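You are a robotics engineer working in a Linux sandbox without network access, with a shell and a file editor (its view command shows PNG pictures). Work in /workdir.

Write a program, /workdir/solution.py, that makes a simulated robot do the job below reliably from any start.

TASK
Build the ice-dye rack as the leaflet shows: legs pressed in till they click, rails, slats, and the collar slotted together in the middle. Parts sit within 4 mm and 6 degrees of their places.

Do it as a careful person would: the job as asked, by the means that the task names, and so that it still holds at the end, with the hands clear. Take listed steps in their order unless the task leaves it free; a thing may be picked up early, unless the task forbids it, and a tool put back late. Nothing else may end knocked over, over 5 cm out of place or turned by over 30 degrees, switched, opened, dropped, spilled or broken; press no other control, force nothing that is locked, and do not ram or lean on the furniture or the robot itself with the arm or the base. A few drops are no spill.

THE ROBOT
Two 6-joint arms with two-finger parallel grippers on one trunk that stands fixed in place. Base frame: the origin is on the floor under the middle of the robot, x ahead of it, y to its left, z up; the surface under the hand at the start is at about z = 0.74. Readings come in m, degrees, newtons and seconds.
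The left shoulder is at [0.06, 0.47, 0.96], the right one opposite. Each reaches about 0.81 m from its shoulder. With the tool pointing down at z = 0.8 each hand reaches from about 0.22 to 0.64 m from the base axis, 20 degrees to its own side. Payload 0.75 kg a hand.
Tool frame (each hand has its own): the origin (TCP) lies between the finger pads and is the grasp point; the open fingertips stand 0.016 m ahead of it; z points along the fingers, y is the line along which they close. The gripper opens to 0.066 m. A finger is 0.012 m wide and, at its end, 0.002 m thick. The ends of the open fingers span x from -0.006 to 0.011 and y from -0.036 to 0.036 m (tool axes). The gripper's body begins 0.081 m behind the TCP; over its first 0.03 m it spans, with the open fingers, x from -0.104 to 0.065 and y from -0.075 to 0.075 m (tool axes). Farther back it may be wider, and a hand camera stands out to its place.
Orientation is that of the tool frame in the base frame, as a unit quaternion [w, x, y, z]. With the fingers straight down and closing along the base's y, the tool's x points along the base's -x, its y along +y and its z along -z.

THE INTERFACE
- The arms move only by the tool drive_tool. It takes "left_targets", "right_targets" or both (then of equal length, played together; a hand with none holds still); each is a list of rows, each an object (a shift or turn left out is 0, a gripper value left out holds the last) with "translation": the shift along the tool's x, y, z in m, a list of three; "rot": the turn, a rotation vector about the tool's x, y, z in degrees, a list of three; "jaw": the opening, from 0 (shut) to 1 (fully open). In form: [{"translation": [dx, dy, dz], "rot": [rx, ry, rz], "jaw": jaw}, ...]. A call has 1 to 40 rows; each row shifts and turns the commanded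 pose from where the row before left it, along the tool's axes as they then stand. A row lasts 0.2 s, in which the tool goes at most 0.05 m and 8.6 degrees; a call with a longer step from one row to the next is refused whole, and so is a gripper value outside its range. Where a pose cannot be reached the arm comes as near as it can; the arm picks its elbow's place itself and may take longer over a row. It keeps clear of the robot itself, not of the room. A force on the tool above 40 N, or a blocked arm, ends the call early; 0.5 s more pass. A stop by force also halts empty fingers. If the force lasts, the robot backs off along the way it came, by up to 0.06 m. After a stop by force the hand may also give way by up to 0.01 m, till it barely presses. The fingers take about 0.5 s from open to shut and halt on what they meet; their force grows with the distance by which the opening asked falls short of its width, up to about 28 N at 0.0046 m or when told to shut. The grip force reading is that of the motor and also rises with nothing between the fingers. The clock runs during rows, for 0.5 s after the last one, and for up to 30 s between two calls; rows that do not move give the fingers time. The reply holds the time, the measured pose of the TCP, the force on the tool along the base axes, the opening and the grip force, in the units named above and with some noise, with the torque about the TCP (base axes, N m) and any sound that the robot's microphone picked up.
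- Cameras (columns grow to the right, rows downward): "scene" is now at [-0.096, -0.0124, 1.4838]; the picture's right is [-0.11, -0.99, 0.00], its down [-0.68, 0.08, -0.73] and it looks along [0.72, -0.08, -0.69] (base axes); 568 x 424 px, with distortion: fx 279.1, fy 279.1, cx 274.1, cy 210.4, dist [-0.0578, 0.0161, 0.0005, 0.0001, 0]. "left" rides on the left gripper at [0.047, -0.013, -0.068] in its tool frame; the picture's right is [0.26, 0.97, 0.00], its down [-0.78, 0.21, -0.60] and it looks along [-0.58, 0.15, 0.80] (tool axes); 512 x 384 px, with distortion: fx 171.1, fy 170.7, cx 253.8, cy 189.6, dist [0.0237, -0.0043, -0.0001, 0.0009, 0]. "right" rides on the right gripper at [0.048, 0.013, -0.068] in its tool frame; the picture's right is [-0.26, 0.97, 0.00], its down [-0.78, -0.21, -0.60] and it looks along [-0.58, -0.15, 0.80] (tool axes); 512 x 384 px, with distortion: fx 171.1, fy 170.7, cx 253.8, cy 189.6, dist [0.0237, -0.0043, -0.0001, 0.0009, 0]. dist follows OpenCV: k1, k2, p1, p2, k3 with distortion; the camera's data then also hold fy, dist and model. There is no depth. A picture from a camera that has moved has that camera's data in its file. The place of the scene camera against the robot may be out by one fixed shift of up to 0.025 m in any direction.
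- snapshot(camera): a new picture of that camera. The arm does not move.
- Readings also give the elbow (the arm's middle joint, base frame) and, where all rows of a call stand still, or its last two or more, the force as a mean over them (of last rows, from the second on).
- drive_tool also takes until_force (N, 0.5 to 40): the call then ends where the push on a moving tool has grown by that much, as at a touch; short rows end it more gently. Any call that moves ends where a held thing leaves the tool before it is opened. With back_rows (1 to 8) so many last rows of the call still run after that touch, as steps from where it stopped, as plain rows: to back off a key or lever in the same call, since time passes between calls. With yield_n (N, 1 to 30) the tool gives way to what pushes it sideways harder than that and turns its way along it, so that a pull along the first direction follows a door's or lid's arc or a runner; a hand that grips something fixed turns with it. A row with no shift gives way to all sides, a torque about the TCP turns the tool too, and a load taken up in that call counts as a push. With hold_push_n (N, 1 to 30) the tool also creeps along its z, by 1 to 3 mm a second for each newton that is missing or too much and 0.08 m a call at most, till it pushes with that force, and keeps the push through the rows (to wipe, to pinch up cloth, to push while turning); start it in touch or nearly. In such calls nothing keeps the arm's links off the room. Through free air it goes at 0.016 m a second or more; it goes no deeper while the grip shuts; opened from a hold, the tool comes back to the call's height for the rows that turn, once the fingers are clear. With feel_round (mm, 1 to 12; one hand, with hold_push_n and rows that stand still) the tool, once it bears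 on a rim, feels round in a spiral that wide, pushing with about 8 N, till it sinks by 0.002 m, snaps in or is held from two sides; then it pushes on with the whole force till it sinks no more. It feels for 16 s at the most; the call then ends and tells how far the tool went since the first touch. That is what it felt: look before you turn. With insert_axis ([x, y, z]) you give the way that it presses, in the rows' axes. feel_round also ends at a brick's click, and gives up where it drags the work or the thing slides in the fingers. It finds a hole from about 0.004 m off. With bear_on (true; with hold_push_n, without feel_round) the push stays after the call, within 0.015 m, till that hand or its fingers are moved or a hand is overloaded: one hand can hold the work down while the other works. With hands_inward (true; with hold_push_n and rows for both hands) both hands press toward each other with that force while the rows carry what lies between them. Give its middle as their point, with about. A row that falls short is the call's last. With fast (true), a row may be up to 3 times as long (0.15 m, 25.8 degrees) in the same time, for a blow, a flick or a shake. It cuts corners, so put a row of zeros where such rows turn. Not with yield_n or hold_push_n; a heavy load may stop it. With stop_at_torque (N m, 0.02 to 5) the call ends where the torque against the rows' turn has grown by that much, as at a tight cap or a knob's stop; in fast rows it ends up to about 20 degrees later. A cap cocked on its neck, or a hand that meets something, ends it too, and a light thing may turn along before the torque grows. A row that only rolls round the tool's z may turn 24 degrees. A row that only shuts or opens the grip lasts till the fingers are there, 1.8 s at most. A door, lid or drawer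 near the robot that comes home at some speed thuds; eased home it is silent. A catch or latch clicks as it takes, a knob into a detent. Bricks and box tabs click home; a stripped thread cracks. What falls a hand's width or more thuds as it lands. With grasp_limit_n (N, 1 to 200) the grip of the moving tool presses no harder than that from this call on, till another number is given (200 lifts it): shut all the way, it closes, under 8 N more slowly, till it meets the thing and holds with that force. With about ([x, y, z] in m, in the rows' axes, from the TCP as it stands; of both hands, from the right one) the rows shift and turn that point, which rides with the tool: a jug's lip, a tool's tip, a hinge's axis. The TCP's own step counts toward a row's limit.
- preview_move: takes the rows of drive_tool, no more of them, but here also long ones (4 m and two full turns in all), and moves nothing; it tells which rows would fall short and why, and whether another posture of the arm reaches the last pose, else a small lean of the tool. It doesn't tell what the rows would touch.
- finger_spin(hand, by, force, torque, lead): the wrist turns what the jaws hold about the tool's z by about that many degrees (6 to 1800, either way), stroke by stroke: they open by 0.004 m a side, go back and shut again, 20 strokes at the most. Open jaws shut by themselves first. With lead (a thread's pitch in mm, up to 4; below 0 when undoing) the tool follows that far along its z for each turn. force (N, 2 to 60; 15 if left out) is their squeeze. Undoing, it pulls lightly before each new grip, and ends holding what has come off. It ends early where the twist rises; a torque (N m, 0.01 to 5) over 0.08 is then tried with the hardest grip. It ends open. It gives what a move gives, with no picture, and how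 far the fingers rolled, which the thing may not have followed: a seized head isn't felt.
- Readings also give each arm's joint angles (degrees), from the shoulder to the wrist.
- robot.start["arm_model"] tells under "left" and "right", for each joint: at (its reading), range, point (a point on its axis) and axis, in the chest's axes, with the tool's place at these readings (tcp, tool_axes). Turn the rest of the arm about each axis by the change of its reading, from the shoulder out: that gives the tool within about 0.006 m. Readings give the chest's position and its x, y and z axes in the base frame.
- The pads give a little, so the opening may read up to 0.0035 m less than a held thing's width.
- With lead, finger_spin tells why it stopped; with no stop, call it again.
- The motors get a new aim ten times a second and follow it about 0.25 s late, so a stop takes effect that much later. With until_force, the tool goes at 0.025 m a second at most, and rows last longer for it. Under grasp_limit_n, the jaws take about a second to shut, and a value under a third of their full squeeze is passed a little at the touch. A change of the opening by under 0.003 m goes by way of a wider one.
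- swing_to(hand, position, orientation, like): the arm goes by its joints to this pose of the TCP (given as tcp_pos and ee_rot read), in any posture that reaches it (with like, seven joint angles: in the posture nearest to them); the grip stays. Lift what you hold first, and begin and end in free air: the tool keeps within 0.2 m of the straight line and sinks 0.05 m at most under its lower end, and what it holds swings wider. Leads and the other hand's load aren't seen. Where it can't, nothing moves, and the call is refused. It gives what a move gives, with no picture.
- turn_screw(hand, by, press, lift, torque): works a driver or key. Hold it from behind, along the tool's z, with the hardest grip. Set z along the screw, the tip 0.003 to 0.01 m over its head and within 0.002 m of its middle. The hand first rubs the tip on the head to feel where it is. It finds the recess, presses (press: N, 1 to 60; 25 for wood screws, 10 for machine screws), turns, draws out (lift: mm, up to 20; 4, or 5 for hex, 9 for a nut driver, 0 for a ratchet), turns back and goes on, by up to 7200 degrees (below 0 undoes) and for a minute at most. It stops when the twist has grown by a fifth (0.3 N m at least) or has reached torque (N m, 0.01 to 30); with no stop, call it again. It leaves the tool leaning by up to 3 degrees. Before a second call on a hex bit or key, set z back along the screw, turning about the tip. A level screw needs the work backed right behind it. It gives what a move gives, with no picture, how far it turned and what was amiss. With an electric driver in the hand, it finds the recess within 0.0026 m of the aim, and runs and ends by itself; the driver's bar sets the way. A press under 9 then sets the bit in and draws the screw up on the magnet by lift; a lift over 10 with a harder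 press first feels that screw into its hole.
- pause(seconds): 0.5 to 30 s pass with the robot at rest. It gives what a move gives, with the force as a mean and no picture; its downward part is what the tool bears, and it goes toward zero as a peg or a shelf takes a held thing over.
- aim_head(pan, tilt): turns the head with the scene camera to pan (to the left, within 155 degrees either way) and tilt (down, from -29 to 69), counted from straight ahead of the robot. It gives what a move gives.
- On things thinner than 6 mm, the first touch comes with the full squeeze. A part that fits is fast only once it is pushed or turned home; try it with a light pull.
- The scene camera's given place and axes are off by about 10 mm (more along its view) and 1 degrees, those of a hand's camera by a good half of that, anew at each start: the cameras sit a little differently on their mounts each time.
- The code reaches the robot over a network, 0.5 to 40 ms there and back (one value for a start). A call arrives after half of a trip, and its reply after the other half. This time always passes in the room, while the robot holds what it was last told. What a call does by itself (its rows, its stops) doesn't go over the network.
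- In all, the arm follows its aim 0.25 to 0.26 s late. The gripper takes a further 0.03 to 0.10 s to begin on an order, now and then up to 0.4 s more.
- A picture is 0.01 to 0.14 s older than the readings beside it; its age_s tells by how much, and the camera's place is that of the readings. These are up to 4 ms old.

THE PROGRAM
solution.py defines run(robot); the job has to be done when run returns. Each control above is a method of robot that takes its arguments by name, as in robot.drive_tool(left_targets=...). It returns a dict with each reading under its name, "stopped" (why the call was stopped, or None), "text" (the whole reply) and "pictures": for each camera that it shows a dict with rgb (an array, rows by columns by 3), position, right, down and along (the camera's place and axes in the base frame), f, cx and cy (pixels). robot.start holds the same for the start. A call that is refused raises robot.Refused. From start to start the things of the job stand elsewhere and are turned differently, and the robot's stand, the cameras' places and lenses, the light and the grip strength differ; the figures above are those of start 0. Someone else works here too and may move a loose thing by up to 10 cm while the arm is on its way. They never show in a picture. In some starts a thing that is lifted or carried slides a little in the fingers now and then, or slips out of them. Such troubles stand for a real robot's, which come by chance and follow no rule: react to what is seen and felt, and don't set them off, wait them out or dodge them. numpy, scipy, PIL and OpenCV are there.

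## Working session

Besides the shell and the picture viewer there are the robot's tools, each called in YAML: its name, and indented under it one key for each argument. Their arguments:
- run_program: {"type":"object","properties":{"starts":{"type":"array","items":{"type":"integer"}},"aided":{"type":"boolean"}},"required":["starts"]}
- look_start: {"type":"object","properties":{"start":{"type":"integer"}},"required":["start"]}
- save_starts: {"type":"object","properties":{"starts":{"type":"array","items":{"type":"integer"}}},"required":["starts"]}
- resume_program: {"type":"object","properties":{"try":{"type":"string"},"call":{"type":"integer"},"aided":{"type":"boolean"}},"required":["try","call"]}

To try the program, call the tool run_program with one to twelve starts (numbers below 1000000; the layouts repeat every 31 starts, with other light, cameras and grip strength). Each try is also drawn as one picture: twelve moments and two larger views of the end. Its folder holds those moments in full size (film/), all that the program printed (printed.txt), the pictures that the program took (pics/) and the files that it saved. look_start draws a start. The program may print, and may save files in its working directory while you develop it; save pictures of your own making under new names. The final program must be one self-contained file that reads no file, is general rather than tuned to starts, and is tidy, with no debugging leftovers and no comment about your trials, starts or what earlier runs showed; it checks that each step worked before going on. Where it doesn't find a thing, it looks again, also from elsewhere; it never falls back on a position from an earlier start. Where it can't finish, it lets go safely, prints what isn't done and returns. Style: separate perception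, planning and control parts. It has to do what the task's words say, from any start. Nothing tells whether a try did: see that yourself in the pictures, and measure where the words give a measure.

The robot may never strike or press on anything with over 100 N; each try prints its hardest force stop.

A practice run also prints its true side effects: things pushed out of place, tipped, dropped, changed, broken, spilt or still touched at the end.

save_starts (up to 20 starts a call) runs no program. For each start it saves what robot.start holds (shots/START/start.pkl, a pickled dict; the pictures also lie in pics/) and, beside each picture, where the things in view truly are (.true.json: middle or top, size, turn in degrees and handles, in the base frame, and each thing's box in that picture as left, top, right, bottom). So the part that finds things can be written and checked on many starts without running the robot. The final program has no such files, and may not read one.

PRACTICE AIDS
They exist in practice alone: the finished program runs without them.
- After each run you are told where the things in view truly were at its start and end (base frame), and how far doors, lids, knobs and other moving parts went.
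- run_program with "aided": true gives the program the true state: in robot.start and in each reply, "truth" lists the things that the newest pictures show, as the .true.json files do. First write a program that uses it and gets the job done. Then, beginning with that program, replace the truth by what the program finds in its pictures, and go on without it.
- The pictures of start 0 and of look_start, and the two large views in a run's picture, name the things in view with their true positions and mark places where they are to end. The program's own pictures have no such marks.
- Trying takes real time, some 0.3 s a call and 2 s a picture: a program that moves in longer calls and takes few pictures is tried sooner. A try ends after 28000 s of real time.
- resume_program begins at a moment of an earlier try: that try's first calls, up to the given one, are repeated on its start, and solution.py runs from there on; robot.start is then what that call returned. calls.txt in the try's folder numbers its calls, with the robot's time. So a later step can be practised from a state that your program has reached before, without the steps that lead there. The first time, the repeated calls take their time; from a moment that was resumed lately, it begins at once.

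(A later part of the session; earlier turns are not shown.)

```bash
cd /workdir && cat src/a_geom.py src/b_shapes.py
```

```text
"""Builds the ice-dye rack: legs into the pan, rails, slats, and the slotted collar.

Sections: geometry and part models, arm kinematics, perception, planning, control, the job.
Lengths are in metres, angles in radians, poses are 4x4 matrices.
"""
import copy
import functools
import itertools
import math

import cv2
import numpy as np
from scipy.spatial import ConvexHull
from scipy.spatial.transform import Rotation

cv2.setNumThreads(1)

# ======================================================================================
# Geometry
# ======================================================================================
MM = 0.001
DEG = math.pi / 180
EX, EY, EZ = np.eye(3)


def unit(v):
    v = np.asarray(v, float)
    return v / (np.linalg.norm(v, axis=-1, keepdims=True) + 1e-12)


def norm(v):
    return float(np.linalg.norm(v))


def cross(a, b):
    a, b = np.asarray(a), np.asarray(b)
    return np.stack([a[..., 1] * b[..., 2] - a[..., 2] * b[..., 1],
                     a[..., 2] * b[..., 0] - a[..., 0] * b[..., 2],
                     a[..., 0] * b[..., 1] - a[..., 1] * b[..., 0]], -1)


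def skew(v):
    return np.array([[0, -v[2], v[1]], [v[2], 0, -v[0]], [-v[1], v[0], 0.0]])


def rot(vector):
    """Rotation matrix of a rotation vector."""
    return cv2.Rodrigues(np.array(vector, float))[0]


def rotvec(R):
    return Rotation.from_matrix(R).as_rotvec()


def turn_between(a, b):
    """The smallest rotation that takes direction a to direction b."""
    axis = cross(a, b)
    return rot(unit(axis) * math.atan2(norm(axis), float(np.dot(a, b))))


def angle_between(a, b):
    return math.atan2(norm(cross(a, b)), float(np.dot(a, b)))


def wrap(angle):
    return (angle + math.pi) % (2 * math.pi) - math.pi


def pose(p=(0, 0, 0), R=None):
    T = np.eye(4)
    T[:3, 3] = p
    if R is not None:
        T[:3, :3] = R
    return T


def flat_pose(x, y, z, yaw):
    return pose((x, y, z), rot(EZ * yaw))


def inv(T):
    return pose(-T[:3, :3].T @ T[:3, 3], T[:3, :3].T)


def apply(T, points):
    return np.asarray(points) @ T[:3, :3].T + T[:3, 3]


def shifted(T, d):
    return pose(T[:3, 3] + d, T[:3, :3])


def nudged(T, d):
    """T shifted by d[:3] and turned about its own origin by d[3:], both in the parent's axes."""
    return pose(T[:3, 3] + d[:3], rot(d[3:]) @ T[:3, :3])


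def difference(A, B):
    """The nudge that takes pose B to pose A."""
    return np.r_[A[:3, 3] - B[:3, 3], rotvec(A[:3, :3] @ B[:3, :3].T)]


def blend(A, B, share):
    return nudged(A, difference(B, A) * share)


def lever(offset):
    """Turns a nudge about one point into the same motion about a point that lies offset from it."""
    M = np.eye(6)
    M[:3, 3:] = -skew(offset)
    return M


def both(R):
    """Rotates the shift and the turn of a nudge."""
    return np.kron(np.eye(2), R)


def spread(shift, turn, R=None):
    """A nudge's covariance from standard deviations in mm and degrees along the axes R."""
    C = np.diag(np.r_[np.ones(3) * shift * MM, np.ones(3) * turn * DEG] ** 2)
    return C if R is None else both(R) @ C @ both(R).T


def yaw_of(T):
    return math.atan2(T[1, 0], T[0, 0])


# ======================================================================================
# Part models: sharp edges to find in pictures, convex solids for hiding and for collisions
# ======================================================================================
class Shape:
    """A part in its own frame: origin in the middle of its box, x along it, z up as built."""
    SPACING = 1.5 * MM

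    def __init__(self, colour, size, grain=4.0):
        self.colour, self.grain = colour, grain * MM
        self.half = np.array(size) * MM / 2
        self.samples, self.tubes, self.hulls = [], [], []

    def line(self, a, b, n1, n2, w1, w2, convex=True, weight=1.0):
        """An edge between faces with normals n1, n2, which extend from it by the vectors w1, w2."""
        a, b = np.array(a) * MM, np.array(b) * MM
        count = max(1, round(norm(b - a) / self.SPACING))
        for share in (np.arange(count) + 0.5) / count:
            self.samples.append(np.r_[a + (b - a) * share, (b - a) / count, n1, n2,
                                      np.array(w1) * MM, np.array(w2) * MM, convex, weight])

    def circle(self, centre, radius, face1, face2, convex=True, weight=1.0):
        """A round edge about z; each face is (radial and axial normal, radial and axial extent)."""
        count = max(16, round(2 * math.pi * radius * MM / self.SPACING * 1.5))
        for angle in np.arange(count) * 2 * math.pi / count:
            out = np.array([math.cos(angle), math.sin(angle), 0])
            n1, w1, n2, w2 = [out * r + EZ * z for r, z in np.reshape(face1 + face2, (4, 2))]
            self.samples.append(np.r_[(np.array(centre) + out * radius) * MM,
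                                      cross(EZ, out) * 2 * math.pi * radius * MM / count,
                                      unit(n1), unit(n2), w1 * MM, w2 * MM, convex, weight])

    def prism(self, profile, width):
        """The edges of a counter-clockwise (x, z) profile drawn out along y."""
        points = np.array([(x, 0, z) for x, z in profile], float)
        sides = np.roll(points, -1, 0) - points
        normals = unit(cross(EY, sides))
        for i, (a, side, n) in enumerate(zip(points, sides, normals)):
            for y in (EY, -EY):
                self.line(a + y * width / 2, a + side + y * width / 2, y, n, -n * 9, -y * width)
            self.line(a - EY * width / 2, a + EY * width / 2, normals[i - 1], n, -sides[i - 1], side,
                      convex=side @ normals[i - 1] < 0)

    def solid(self, vertices):
        self.hulls.append(np.array(list(vertices), float) * MM)

    def slab(self, profile, width):
        self.solid((x, y, z) for x, z in profile for y in (-width / 2, width / 2))

    def box(self, low, high):
        self.solid(itertools.product(*zip(low, high)))

    def tube(self, x, y, z0, r0, z1, r1):
        self.tubes.append(np.array([x, y, z0, r0, z1, r1]) * MM)
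        self.solid((x + r * math.cos(a), y + r * math.sin(a), z)
                   for z, r in ((z0, r0), (z1, r1)) for a in np.arange(10) * math.pi / 5)

    def finish(self):
        table = np.array(self.samples).reshape(-1, 20)
        self.point, self.along, self.n1, self.n2, self.w1, self.w2 = np.split(table[:, :18], 6, axis=1)
        self.convex, self.weight = table[:, 18] > 0, table[:, 19]
        planes, wire = [], []
        for vertices in self.hulls:
            hull = ConvexHull(vertices)
            planes.append(np.unique(hull.equations.round(5), axis=0))
            for i, j in itertools.combinations(hull.vertices, 2):
                a, b = vertices[i], vertices[j]
                on_both = (np.abs(planes[-1] @ np.c_[[a, b], [1, 1]].T) < 2e-5).all(1)
                if on_both.sum() >= 2:
                    wire.append(np.linspace(a, b, 2 + int(norm(b - a) / self.grain)))
        most = max(len(p) for p in planes)
        self.planes = np.array([np.vstack([p] + [p[:1]] * (most - len(p))) for p in planes])
        wire = np.vstack(wire)
        self.wire = wire[np.unique(np.round(wire / (0.4 * self.grain)), axis=0, return_index=True)[1]]
        self.low, self.high = wire.min(0), wire.max(0)
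        self.corners = np.array(list(itertools.product(*zip(self.low, self.high))))
        self.radius = float(np.linalg.norm(wire, axis=1).max())
        return self

    def clearance(self, points):
        """Roughly the distance of points (own frame) from the part; negative inside."""
        return (self.planes[..., :3] @ points.T + self.planes[..., 3:]).max(1).min(0)

    def hides(self, eye, points, grow=-0.4 * MM):
        """Which points (own frame) the part covers when seen from eye."""
        start = (self.planes[..., :3] @ eye + self.planes[..., 3] - grow)[..., None]
        rate = self.planes[..., :3] @ (points - eye).T
        t = -start / np.where(np.abs(rate) < 1e-9, 1e-9, rate)
        enter = np.maximum(np.where(rate < 0, t, 0).max(1), 0)
        return (enter < np.where(rate >= 0, t, 1).min(1).clip(None, 1)).any(0)

    def outline(self, eye):
        """Edge samples that face the eye: point, step along, step inward, is-silhouette, weight, face extents."""
        sight = eye - self.point
        front1, front2 = (sight * self.n1).sum(1) > 0, (sight * self.n2).sum(1) > 0
        keep = np.where(self.convex, front1 | front2, front1 & front2)
        near = np.where(front1[:, None], self.w1, self.w2)
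        far = np.where(front1[:, None], self.w2, self.w1)
        inward = np.where((front1 != front2)[:, None], -(self.n1 + self.n2), near)
        rows = [np.c_[self.point, self.along, unit(inward), front1 != front2, self.weight, near, far][keep]]
        for x, y, z0, r0, z1, r1 in self.tubes:
            offset = eye[:2] - (x, y)
            slope = (r1 - r0) / (z1 - z0)
            cosine = (r0 + slope * (eye[2] - z0)) / max(norm(offset), 1e-6)
            if abs(cosine) > 0.9:
                continue
            count = max(2, round((z1 - z0) / self.SPACING))
            share = ((np.arange(count) + 0.5) / count)[:, None]
            for side in (-1, 1):
                angle = math.atan2(offset[1], offset[0]) + side * math.acos(cosine)
                out = np.array([math.cos(angle), math.sin(angle), 0])
                a, b = np.array([x, y, z0]) + out * r0, np.array([x, y, z1]) + out * r1
                rest = np.r_[(b - a) / count, -out, 1, 1, -out * 2 * r0, -out * 2 * r0]
                rows.append(np.c_[a + (b - a) * share, np.tile(rest, (count, 1))])
        return np.vstack(rows)


def distance(a, A, b, B, beyond=0.02):
    """Roughly the gap between shapes a and b at poses A and B, up to beyond; negative if they overlap."""
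    gap = beyond
    if norm(A[:3, 3] - B[:3, 3]) < a.radius + b.radius + beyond:
        for one, other, T in ((a, b, inv(B) @ A), (b, a, inv(A) @ B)):
            points = apply(T, one.wire)
            points = points[((points > other.low - beyond) & (points < other.high + beyond)).all(1)]
            if len(points):
                gap = min(gap, float(other.clearance(points).min()))
    return gap


def tooth(x0, x1, z0, z1, chamfer=2.1):
    """A chamfered tooth's profile from its right foot to its left foot."""
    return [(x1, z0), (x1, z1 - chamfer), (x1 - chamfer, z1), (x0 + chamfer, z1), (x0, z1 - chamfer), (x0, z0)]


def make_rail():
    shape = Shape('green', (236, 18, 22))
    floor, pitch, notch = 3.0, 36.0, 6.4
    spans = [(2 * pitch + notch, 2 * pitch + notch + 13.8)] + [(k * pitch + notch, (k + 1) * pitch - notch) for k in (1, 0)]
    spans += [(-b, -a) for a, b in reversed(spans)]
    teeth = [tooth(a, b, floor, 11) for a, b in spans]
    shape.prism([(-118, -11), (118, -11), (118, floor)] + sum(teeth, []) + [(-118, floor)], 18)
    shape.box((-118, -9, -11), (118, 9, floor))
    for profile in teeth:
        shape.slab([(x, z - 2 * (z == floor)) for x, z in profile], 18)
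    for x in (-105, 105):
        shape.circle((x, 0, floor), 4.7, (0, 1, 4, 0), (-1, 0, 0, -14))
        shape.circle((x, 0, -11), 4.7, (0, -1, 4, 0), (-1, 0, 0, 14))
    return shape.finish()


def make_wall(colour, length, slot_at, up):
    """A collar wall whose two slots open upward (up = 1) or downward (up = -1)."""
    shape = Shape(colour, (length, 10, 40))
    end, floor, slot = length / 2, -0.3, 5.65
    spans = [(slot_at + slot, end), (slot - slot_at, slot_at - slot), (-end, -slot_at - slot)]
    teeth = [tooth(a, b, floor, 20) for a, b in spans]
    shape.prism([(x * up, z * up) for x, z in [(-end, -20), (end, -20)] + sum(teeth, [])[1:-1]], 10)
    shape.slab([(x, z * up) for x in (-end, end) for z in (-20, floor)], 10)
    for profile in teeth:
        shape.slab([(x, (z - 2 * (z == floor)) * up) for x, z in profile], 10)
    return shape.finish()


def make_slat():
    shape = Shape('white', (180, 12, 12))
    shape.prism([(-90, -5.8), (90, -5.8), (90, 5.8), (-90, 5.8)], 11.6)
    shape.box((-90, -6, -6), (90, 6, 6))
    return shape.finish()


def make_leg():
    shape = Shape('dark', (18, 18, 65))
    low, shoulder, top = -32.5, 20.2, 32.5
    radius, foot, bevel, peg, tip, taper = 9.0, 7.0, 2.1, 3.9, 3.0, 1.8
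    shape.tube(0, 0, low, foot, low + bevel, radius)
    shape.tube(0, 0, low + bevel, radius, shoulder, radius)
    shape.tube(0, 0, shoulder, peg, top - taper, peg)
    shape.tube(0, 0, top - taper, peg, top, tip)
    foot_cone, tip_cone = (bevel, foot - radius), (taper, peg - tip)
    shape.circle((0, 0, low), foot, (0, -1, -foot, 0), foot_cone + (radius - foot, bevel))
    shape.circle((0, 0, low + bevel), radius, (1, 0, 0, 40), foot_cone + (foot - radius, -bevel))
    shape.circle((0, 0, shoulder), radius, (0, 1, peg - radius, 0), (1, 0, 0, -40))
    shape.circle((0, 0, top - taper), peg, (1, 0, 0, -10), tip_cone + (tip - peg, taper))
    shape.circle((0, 0, top), tip, (0, 1, -2 * tip, 0), tip_cone + (peg - tip, -taper))
    return shape.finish()


def make_pan():
    shape = Shape('plain', (270, 200, 24), grain=5.0)
    top, floor, rim, wall, corner, outer, inner = 10.4, -9.0, 12.0, 2.4, 16.0, 13.4, 9.3
    for x, y in itertools.product((-105, 105), (-68, 68)):
        shape.tube(x, y, floor, outer, top, outer)
        shape.circle((x, y, top), outer, (0, 1, inner - outer, 0), (1, 0, 0, floor - top))
        shape.circle((x, y, top), inner, (0, 1, outer - inner, 0), (-1, 0, 0, floor - top))
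    for out, reach, run, span in rectangle_sides(134.7, 99.8):
        a, b = out * reach - run * (span - corner), out * reach + run * (span - corner)
        drop = EZ * (-12 - rim)
        shape.line(a + EZ * rim, b + EZ * rim, EZ, out, -out * wall, drop, weight=0.3)
        shape.line(a + EZ * rim - out * wall, b + EZ * rim - out * wall, EZ, -out, out * wall, drop, weight=0.3)
        shape.line(a - EZ * 12, b - EZ * 12, -EZ, out, -out * 20, -drop, weight=0.1)
        shape.box(a - run * corner * 0.7 - EZ * 12, b + run * corner * 0.7 - out * wall + EZ * rim)
    shape.box((-131, -96, -12), (131, 96, floor))
    return shape.finish()


def rectangle_sides(hx, hy):
    return (EX, hx, EY, hy), (-EX, hx, EY, hy), (EY, hy, EX, hx), (-EY, hy, EX, hx)


def make_board():
    """The fixed work board with its leg rings, its slat rests and the leaflet behind it; z = 0 is its top."""
    shape = Shape('grey', (340, 820, 18), grain=8.0)
    for out, reach, run, span in rectangle_sides(170, 410):
        a, b = out * reach - run * span, out * reach + run * span
        shape.line(a, b, EZ, out, -out * 50, -EZ * 9, weight=0.2)
        shape.line(a - EZ * 9, b - EZ * 9, -EZ, out, -out * 50, EZ * 9, weight=0.2)
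    shape.box((-170, -410, -9), (170, 410, 0))
    for x, y in itertools.product((30, 105), (-185, -245)):
        shape.box((x - 12, y - 12, 0), (x + 12, y + 12, 6))
    for x in (2, 117):
        shape.box((x - 3, 165, 0), (x + 3, 385, 6))
    shape.slab([(190, -9), (330, -9), (330, 270), (315, 270)], 426)
    return shape.finish()


FINGER = np.array([[(-0.4, 0, 16), (9.8, 0, 16), (9.5, 2.1, 16), (0, 2.1, 16)],
                   [(-17.2, 4.6, -30), (18.1, 4.9, -30), (18.6, 22.1, -30), (-17, 22.1, -30)]])


@functools.lru_cache(maxsize=None)
def make_fingers(gap):
    """The two fingers in the tool's frame at an opening in mm, as the hand's own camera sees them."""
    shape = Shape('dark', (40, 60, 100))
    for side in (1, -1):
        def placed(points):
            return (np.array(points, float) + EY * gap / 2) * (1, side, 1)

        tip, root = placed(FINGER)
        normals = [unit(cross(root[i] - tip[i], root[(i + 1) % 4] - tip[i])) for i in range(4)]
        normals = [n * np.sign(n @ (root[i] - root.mean(0))) for i, n in enumerate(normals)]
        for i in range(4):
            shape.line(tip[i], root[i], normals[i - 1], normals[i], EZ * 0, EZ * 0, weight=1.0 * (i < 3))
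            shape.line(tip[i], tip[(i + 1) % 4], EZ, normals[i], EZ * 0, EZ * 0)
        shape.solid(np.vstack([tip, root]))
        shape.solid(np.vstack([root, placed([(x, y, z) for x, z in ((-23, -51), (-23, -75), (13, -62)) for y in (6, 40)])]))
        shape.solid(placed([(23 + 8 * math.cos(a), y, 8 * math.sin(a) - 51.5)
                            for a in np.arange(10) * math.pi / 5 for y in (7.8, 23.6)]))
    return shape.finish()


@functools.lru_cache(maxsize=None)
def make_gripper(gap):
    """The whole hand in the tool's frame at an opening in mm, for keeping it clear of things."""
    shape = Shape('dark', (170, 150, 250), grain=6.0)
    for side in (1, -1):
        knuckle = [(x, y, z) for x in (-25, 27) for y in (5, 31) for z in (-40, -82)]
        shape.solid((FINGER.reshape(-1, 3) + EY * gap / 2) * (1, side, 1))
        shape.solid((np.vstack([FINGER[1], knuckle]) + EY * gap / 2) * (1, side, 1))
    shape.box((-36, -75, -135), (36, 75, -81))
    shape.slab([(-30, -81), (-65, -81), (-106, -105), (-106, -150), (-30, -150)], 84)
    shape.box((30, -28, -110), (66, 28, -62))
    shape.box((-38, -42, -240), (38, 42, -135))
    return shape.finish()


SHAPES = {'board': make_board(), 'pan': make_pan(), 'leg': make_leg(), 'rail': make_rail(), 'slat': make_slat(),
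          'long wall': make_wall('blue', 180, 66, 1), 'short wall': make_wall('orange', 136, 46, -1)}
COUNTS = {'board': 1, 'pan': 1, 'rail': 2, 'long wall': 2, 'short wall': 2, 'slat': 5, 'leg': 4}
TABLE, BOARD_TOP = 0.740, 0.749
```

```bash
cd /workdir && cat src/c_kin.py src/d_view.py
```

```text
# ======================================================================================
# Arm kinematics
# ======================================================================================
HANDS = ('left', 'right')
OTHER = {'left': 'right', 'right': 'left'}
TOOL_DOWN = np.diag([-1.0, 1.0, -1.0])


class Arm:
    """One arm: waist, shoulder, elbow, forearm roll, wrist pitch, wrist roll.

    The true tool pose differs from the one read by an error vector: joint offsets, sag of the three
    pitch joints per N m, link lengths, a nudge of the base, a local remainder, and the camera's mount.
    """
    UPPER_LEAN = 11.23 * DEG
    PITCHES = [1, 2, 4]
    OFFSETS, SAG, LINKS, BASE, SLACK, MOUNT = (slice(a, b) for a, b in ((0, 6), (6, 9), (9, 12), (12, 18), (18, 24), (24, 30)))
    DOUBT = np.r_[np.full(6, 2.0 * DEG), np.array([0.1, 0.3, 0.4]) * DEG, np.full(3, 1.5 * MM),
                  np.full(3, 4.5 * MM), np.full(3, 0.3 * DEG), np.full(3, 0.45 * MM), np.full(3, 0.12 * DEG),
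                  np.array([4.5, 4.5, 6.0]) * MM, np.full(3, 0.4 * DEG)]

    def __init__(self, start, hand):
        model = start['arm_model'][hand]
        points = np.array(model['point'])
        self.shoulder = np.array(start['chest position']) + points[1] @ np.array(start['chest axes'])
        self.links = np.linalg.norm(np.diff([points[1], points[3], points[5], model['tcp']], axis=0), axis=1)
        self.limits = np.array(model['range'])[[0, 1, 3, 4, 5, 6]] * DEG
        self.mount = inv(read_pose(start, hand)) @ camera_pose(start['pictures'][hand])

    def chain(self, q, longer=0.0):
        """The tool pose, and each joint's axis and a point on it."""
        upper, fore, hand = self.links + longer
        R1 = rot(EZ * q[0])
        side = R1[:, 1]
        elbow = self.shoulder + upper * (rot(side * (q[1] + self.UPPER_LEAN)) @ EZ)
        R3 = rot(side * (q[1] + q[2])) @ R1
        wrist = elbow + fore * R3[:, 2]
        R4 = R3 @ rot(EZ * q[3])
        R5 = R4 @ rot(EY * q[4])
        tool = pose(wrist + hand * R5[:, 2], R5 @ rot(EZ * q[5]))
        axes = np.array([EZ, side, side, R3[:, 2], R4[:, 1], R5[:, 2]])
        return tool, axes, np.array([self.shoulder, self.shoulder, elbow, wrist, wrist, wrist])

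    def forward(self, q):
        return self.chain(q)[0]

    def stretch(self, T):
        """Distance from the shoulder to the wrist; works on stacks of poses too."""
        return np.linalg.norm(T[..., :3, 3] - self.links[2] * T[..., :3, 2] - self.shoulder, axis=-1)

    def inverse(self, T, longer=0.0):
        """Joint angles with the elbow up and the wrist bent one way, for a pose or a stack of poses."""
        upper, fore, hand = self.links + longer
        w = T[..., :3, 3] - hand * T[..., :3, 2] - self.shoulder
        waist = np.arctan2(w[..., 1], w[..., 0])
        bend = np.arccos((((w * w).sum(-1) - upper ** 2 - fore ** 2) / (2 * upper * fore)).clip(-1, 0.995))
        lean = (np.arctan2(np.hypot(w[..., 0], w[..., 1]), w[..., 2])
                - np.arctan2(fore * np.sin(bend), upper + fore * np.cos(bend)))
        c, s, cp, sp = np.cos(waist), np.sin(waist), np.cos(lean + bend), np.sin(lean + bend)
        rows = np.stack([np.stack(row, -1) for row in ((c * cp, s * cp, -sp), (-s, c, 0 * c), (c * sp, s * sp, cp))], -2)
        M = rows @ T[..., :3, :3]
        return np.stack([waist, lean - self.UPPER_LEAN, bend + self.UPPER_LEAN, np.arctan2(M[..., 1, 2], M[..., 0, 2]),
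                         np.arccos(M[..., 2, 2].clip(-1, 1)), np.arctan2(M[..., 2, 1], -M[..., 2, 0])], -1)

    def load(self, q):
        """Roughly the torques that the arm's weight puts on the three pitch joints."""
        tool, axes, points = self.chain(q)
        masses = ((0.8, (points[1] + points[2]) / 2, 1), (0.7, (points[2] + points[3]) / 2, 2),
                  (0.9, points[3] + 0.09 * tool[:3, 2], 4))
        return np.array([sum(-9.8 * mass * cross(axes[j], centre - points[j])[2] for mass, centre, last in masses if last >= j)
                         for j in self.PITCHES])

    def true_pose(self, q, error):
        """Where the tool is when the joints read q, and how that depends on the error vector."""
        load = self.load(q)
        angles = q + error[self.OFFSETS]
        angles[self.PITCHES] += error[self.SAG] * load
        tool, axes, points = self.chain(angles, error[self.LINKS])
        J = np.zeros((6, len(error)))
        J[:, self.OFFSETS] = np.vstack([cross(axes, tool[:3, 3] - points).T, axes.T])
        J[:, self.SAG] = J[:, self.PITCHES] * load
        J[:3, self.LINKS] = np.array([unit(points[2] - points[1]), axes[3], axes[5]]).T
        J[:, self.BASE] = lever(tool[:3, 3] - self.shoulder)
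        J[:, self.SLACK] = np.eye(6)
        return nudged(self._base(error) @ tool, error[self.SLACK]), J

    def reading_for(self, T, error):
        """The joint readings at which the tool is truly at T."""
        q = self.inverse(inv(self._base(error)) @ nudged(T, -error[self.SLACK]), error[self.LINKS]) - error[self.OFFSETS]
        q[self.PITCHES] -= error[self.SAG] * self.load(q)
        return q

    def _base(self, error):
        return nudged(pose(self.shoulder), error[self.BASE]) @ pose(-self.shoulder)


def read_pose(reading, hand):
    w, x, y, z = reading[hand + '_ee_rot']
    return pose(reading[hand + '_tcp_pos'], Rotation.from_quat([x, y, z, w]).as_matrix())


def camera_pose(data):
    return pose(data['position'], Rotation.from_matrix(np.array([data['right'], data['down'], data['along']]).T).as_matrix())


# ======================================================================================
# Perception, part 1: one picture
# ======================================================================================
GAMMA = 2.2


def ramp(value, low, high):
    return np.clip((value - low) / (high - low), 0, 1)


def sample(image, uv):
    """Bilinear look-up of an image at pixel positions of any leading shape."""
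    flat = np.asarray(uv, np.float32).reshape(-1, 2)
    rows = -(-max(len(flat), 1) // 1024)
    grid = np.zeros((rows * 1024, 2), np.float32)
    grid[:len(flat)] = flat
    values = cv2.remap(image, grid.reshape(rows, 1024, 2), None, cv2.INTER_LINEAR, borderMode=cv2.BORDER_REPLICATE)
    return values.reshape((-1,) + image.shape[2:])[:len(flat)].reshape(np.shape(uv)[:-1] + image.shape[2:])


class Picture:
    """A camera picture with its lens, and maps of how well each pixel matches the parts' colours."""

    def __init__(self, data):
        self.rgb = np.asarray(data['rgb'], np.float32)
        self.height, self.width = self.rgb.shape[:2]
        self.focal = np.array([data['f'], data.get('fy', data['f'])])
        self.centre = np.array([data['cx'], data['cy']])
        self.dist = np.array(data.get('dist', np.zeros(5)), float)
        self.given = camera_pose(data)
        self.smooth = cv2.GaussianBlur(self.rgb, (0, 0), 0.6)
        self.light = cv2.GaussianBlur((self.rgb / 255) ** GAMMA, (0, 0), 0.6)
        self.maps, self.slopes = self._colour_maps(), {}

    def _colour_maps(self):
        logs = np.log(self.smooth + 10)
        coarse = logs[::4, ::4].reshape(-1, 3)
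        tint = coarse - coarse[:, 1:2]
        plain = (coarse[:, 1] > math.log(70)) & (coarse.max(1) < math.log(255)) & (np.abs(tint).max(1) < 0.6)
        plain &= (tint[:, 0] > -0.1) & (tint[:, 2] < 0.1)
        if plain.sum() > 200:
            warmth = tint[:, 0] - tint[:, 2]
            logs = logs - np.median(tint[plain & (warmth <= np.percentile(warmth[plain], 45))], 0).astype(np.float32)
        r, g, b = np.moveaxis(logs, 2, 0)
        self.level = np.ascontiguousarray((r + g + b) / 3)
        tinted = np.maximum(np.maximum(r, g), b) - np.minimum(np.minimum(r, g), b)
        self.neutral = ramp(tinted, 0.42, 0.2)
        return {'green': ramp(g - np.maximum(r, b), 0.08, 0.3) * ramp(b - r, 0.42, 0.25),
                'blue': ramp(b - np.maximum(r, g), 0.1, 0.4),
                'orange': ramp(r - g, 0.2, 0.45) * ramp(r - b, 0.4, 0.7),
                'grey': ramp(tinted, 0.24, 0.1)}

    def project(self, points):
        """Pixels of points given in the camera's frame."""
        xy = points[..., :2] / np.maximum(points[..., 2:], 1e-3)
        x, y = xy[..., 0], xy[..., 1]
        r2 = np.minimum(x * x + y * y, 4.0)
        k1, k2, p1, p2, k3 = self.dist
        radial = 1 + r2 * (k1 + r2 * (k2 + r2 * k3))
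        bent = np.stack([x * radial + 2 * p1 * x * y + p2 * (r2 + 2 * x * x),
                         y * radial + 2 * p2 * x * y + p1 * (r2 + 2 * y * y)], -1)
        return bent * self.focal + self.centre

    def rays(self, uv):
        """Directions in the camera's frame, with z = 1, through pixels."""
        points = np.concatenate([(uv - self.centre) / self.focal, np.ones(np.shape(uv)[:-1] + (1,))], -1)
        for _ in range(5):
            points[..., :2] += (uv - self.project(points)) / self.focal
        return points

    def inside(self, uv, margin=4):
        return ((uv[..., 0] > margin) & (uv[..., 0] < self.width - 1 - margin)
                & (uv[..., 1] > margin) & (uv[..., 1] < self.height - 1 - margin))

    def paint(self, mask, points):
        """Fills the outline of a convex solid whose corners are given in the camera's frame."""
        ahead = points[:, 2] > 0.005
        if ahead.any():
            front, back = points[ahead][:, None], points[~ahead][None]
            cuts = front + (back - front) * (front[..., 2:] - 0.005) / (front[..., 2:] - back[..., 2:])
            uv = self.project(np.vstack([points[ahead], cuts.reshape(-1, 3)]))
            cv2.fillConvexPoly(mask, cv2.convexHull(np.round(uv.clip(-8000, 8000) * 4).astype(np.int32)), 1, cv2.LINE_8, 2)

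    def slope(self, colour, blur):
        """A saturated gradient field that points into things of that colour (or toward the brighter side)."""
        key = (colour if colour in self.maps else 'level', blur)
        if key not in self.slopes:
            soft = cv2.GaussianBlur(self.maps.get(colour, self.level), (0, 0), blur)
            field = np.dstack([cv2.Sobel(soft, cv2.CV_32F, *order, scale=1 / 8) for order in ((1, 0), (0, 1))])
            knee = (0.12 if colour in self.maps else 0.07) / math.hypot(blur, 0.9)
            self.slopes[key] = field / (np.linalg.norm(field, axis=2, keepdims=True) + np.float32(knee))
        return self.slopes[key]


class Edges:
    """The edge samples of one shape as a picture should show them."""

    def __init__(self, picture, shape, T, blockers=(), cover=None, spacing=1.5):
        """T is the shape's pose in the camera's frame; blockers are (shape, pose) pairs; cover masks the fingers."""
        self.picture, self.shape = picture, shape
        eye = inv(T)[:3, 3]
        table = shape.outline(eye)
        points = apply(T, table[:, :3])
        uv = picture.project(points)
        step = picture.project(points + table[:, 3:6] @ T[:3, :3].T) - uv
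        length = np.linalg.norm(step, axis=1)
        normal = unit(step)[:, ::-1] * (1, -1)

        def across(vectors):
            return ((picture.project(points + 0.1 * vectors @ T[:3, :3].T) - uv) * normal).sum(1) * 10

        normal *= np.where(across(table[:, 6:9] * MM) > 0, -1, 1)[:, None]
        rim, near, far = table[:, 9] > 0, np.abs(across(table[:, 11:14])), np.abs(across(table[:, 14:17]))
        keep = (points[:, 2] > 0.02) & (rim | (np.minimum(near, far) > 2.5))
        ticks = np.floor(np.cumsum(np.where(keep, np.minimum(length, spacing), 0)) / spacing + 0.5)
        keep &= np.diff(ticks, prepend=0) > 0
        keep[keep] = ~shape.hides(eye, table[keep, :3])
        self.possible = int((keep & rim).sum())
        keep &= picture.inside(uv)
        if cover is not None:
            keep[keep] = ~cover[uv[keep, 1].astype(int), uv[keep, 0].astype(int)]
        for other, placed in blockers:
            if keep.any():
                back = inv(placed)
                keep[keep] = ~other.hides(back[:3, 3], apply(back, points[keep]))
        self.local, self.uv, self.normal, self.rim = table[keep, :3], uv[keep], normal[keep], rim[keep]
        self.weight = table[keep, 10] * np.maximum(length[keep], spacing) / 1.5
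        self.count = len(self.uv)

    def subset(self, rows):
        part = copy.copy(self)
        for name in ('local', 'uv', 'normal', 'rim', 'weight'):
            setattr(part, name, getattr(self, name)[rows])
        part.count = len(part.uv)
        return part

    def search(self, reach):
        """For each sample, the offset along its normal to the best edge within reach pixels, and its quality."""
        picture, colour = self.picture, self.shape.colour
        steps = np.arange(-2 * reach - 5, 2 * reach + 6) * 0.5
        line = self.uv[:, None] + self.normal[:, None] * steps[:, None]
        side = self.normal[:, None, ::-1] * (0.8, -0.8)
        profile = (sample(picture.smooth, line - side) + sample(picture.smooth, line + side)) / 2
        change = profile[:, 2:] - profile[:, :-2]
        strength = np.linalg.norm(change, axis=2)[:, 3:-3]
        inner, outer = profile[:, :-10], profile[:, 10:]
        left, here, right = strength[:, :-2], strength[:, 1:-1], strength[:, 2:]
        noise = 2.0 + 0.02 * profile[:, 5:-5].mean(2)
        quality = here ** 2 / (here ** 2 + noise ** 2 * 2) * (here >= left) * (here > right)
        rim = self.rim[:, None]
        if colour in picture.maps:
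            member = sample(picture.maps[colour], line)
            a, b = np.maximum(member[:, 1:-9], member[:, :-10]), member[:, 10:]
            quality *= np.where(rim, a * (1 - 0.7 * b), 0.6 * a * b)
        else:
            contrast = np.log((inner.mean(2) + 10) / (outer.mean(2) + 10))
            if colour == 'dark':
                quality *= np.where(rim, ramp(contrast, -0.05, -0.4), 0.3 * ramp(np.abs(contrast), 0.5, 0.3))
            else:
                plain = sample(picture.neutral, line)[:, :-10]
                quality *= plain * np.where(rim, 0.6 + 0.4 * ramp(contrast, -0.1, 0.1), 0.8)
        offsets = steps[5:-5]
        best = (quality * np.exp(-0.5 * (offsets / (0.8 * reach)) ** 2)).argmax(1)
        rows = np.arange(self.count)
        return self.pinpoint(offsets[best]), quality[rows, best]

    def pinpoint(self, offsets):
        """Refines edge offsets in linear light, where blur doesn't favour the brighter side."""
        steps = np.arange(-5, 6) * 0.5
        line = self.uv[:, None] + self.normal[:, None] * (offsets[:, None] + steps)[..., None]
        side = self.normal[:, None, ::-1] * (0.8, -0.8)
        profile = sample(self.picture.light, line - side) + sample(self.picture.light, line + side)
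        change = profile[:, 2:] - profile[:, :-2]
        rise = (change * unit(change[:, 3:6].sum(1))[:, None]).sum(2)
        peak = rise[:, 2:-2].argmax(1) + 2
        rows = np.arange(self.count)
        l, c, r = rise[rows, peak - 2], rise[rows, peak], rise[rows, peak + 2]
        return offsets + steps[peak + 1] + (0.5 * (l - r) / np.minimum(l - 2 * c + r, -1e-6)).clip(-0.5, 0.5)

    def gradient(self, points):
        """How each sample's offset along its normal changes with its position in the camera's frame."""
        pull = self.normal * self.picture.focal / points[:, 2:]
        return np.c_[pull, -(pull * points[:, :2]).sum(1) / points[:, 2]]

    def agreement(self, uv, blur):
        """Per sample, how well the picture shows its edge at the pixels uv (any number of trials)."""
        along = -(sample(self.picture.slope(self.shape.colour, blur), uv) * self.normal.astype(np.float32)).sum(-1)
        if self.shape.colour == 'dark':
            along = -along
        elif self.shape.colour in ('white', 'plain'):
            along = np.maximum(along, -0.6 * along)
        return np.where(self.rim, along, 0) * self.picture.inside(uv, 1)


def square_root(covariance):
    values, vectors = np.linalg.eigh(covariance)
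    return vectors * np.sqrt(values.clip(0, None))


def image_motion(picture, camera, points, pivot):
    """Pixel motion (N, 2, 6) of points (camera frame) per nudge about pivot, given in the camera's parent frame."""
    depth = points[:, 2]
    rows = np.zeros((len(points), 2, 3))
    rows[:, 0, 0], rows[:, 1, 1] = picture.focal[0] / depth, picture.focal[1] / depth
    rows[:, :, 2] = -picture.focal * points[:, :2] / depth[:, None] ** 2
    rows = rows @ camera[:3, :3].T
    return np.concatenate([rows, cross((apply(camera, points) - pivot)[:, None], rows)], 2)


def best_overlay(edge_sets, motions, root, rng, trials=1500):
    """The likeliest displacement (a draw from root @ normal) that lays the silhouettes onto the picture's edges."""
    total = sum(e.rim.sum() for e in edge_sets)
    picks = [np.flatnonzero(e.rim)[::max(1, round(min(total / 260, e.rim.sum() / 25)))] for e in edge_sets]
    modes = [m[p] @ root for m, p in zip(motions, picks)]
    stacked = np.concatenate(modes).reshape(-1, root.shape[1])
    if len(stacked) < 16:
        return np.zeros(len(root))
    _, size, basis = np.linalg.svd(stacked / math.sqrt(len(stacked) / 2), full_matrices=False)
    if size[0] < 0.8:
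        return np.zeros(len(root))
    modes = [(m @ basis.T).astype(np.float32) for m in modes]
    parts = [e.subset(p) for e, p in zip(edge_sets, picks)]
    worth = sum(e.weight.clip(0, 1).sum() for e in parts)
    draws = rng.normal(size=(int(trials * min(1, size[0] * size[1] / 30 + 0.15)), len(size))) * 1.3
    draws[:, 3:] *= 0.3
    draws[0] = 0
    for blur, spread in ((3.0, 2.0), (2.0, 1.2), (1.2, 0.6), (1.0, 0.3), (0.8, 0)):
        score = -0.004 * (draws ** 2).sum(1)
        for e, m in zip(parts, modes):
            uv = e.uv.astype(np.float32) + (draws.astype(np.float32) @ m.reshape(-1, len(size)).T).reshape(len(draws), -1, 2)
            score += e.agreement(uv, blur) @ e.weight.clip(0, 1) / worth
        best = draws[np.argsort(-score)[:int(4 + 10 * spread)]]
        noise = rng.normal(size=(300 // len(best), len(best), len(size))) * np.minimum(spread / (size + 1e-9), 0.6)
        noise[0] = 0
        draws = (best + noise).reshape(-1, len(size))
    return root @ basis.T @ best[0]
```

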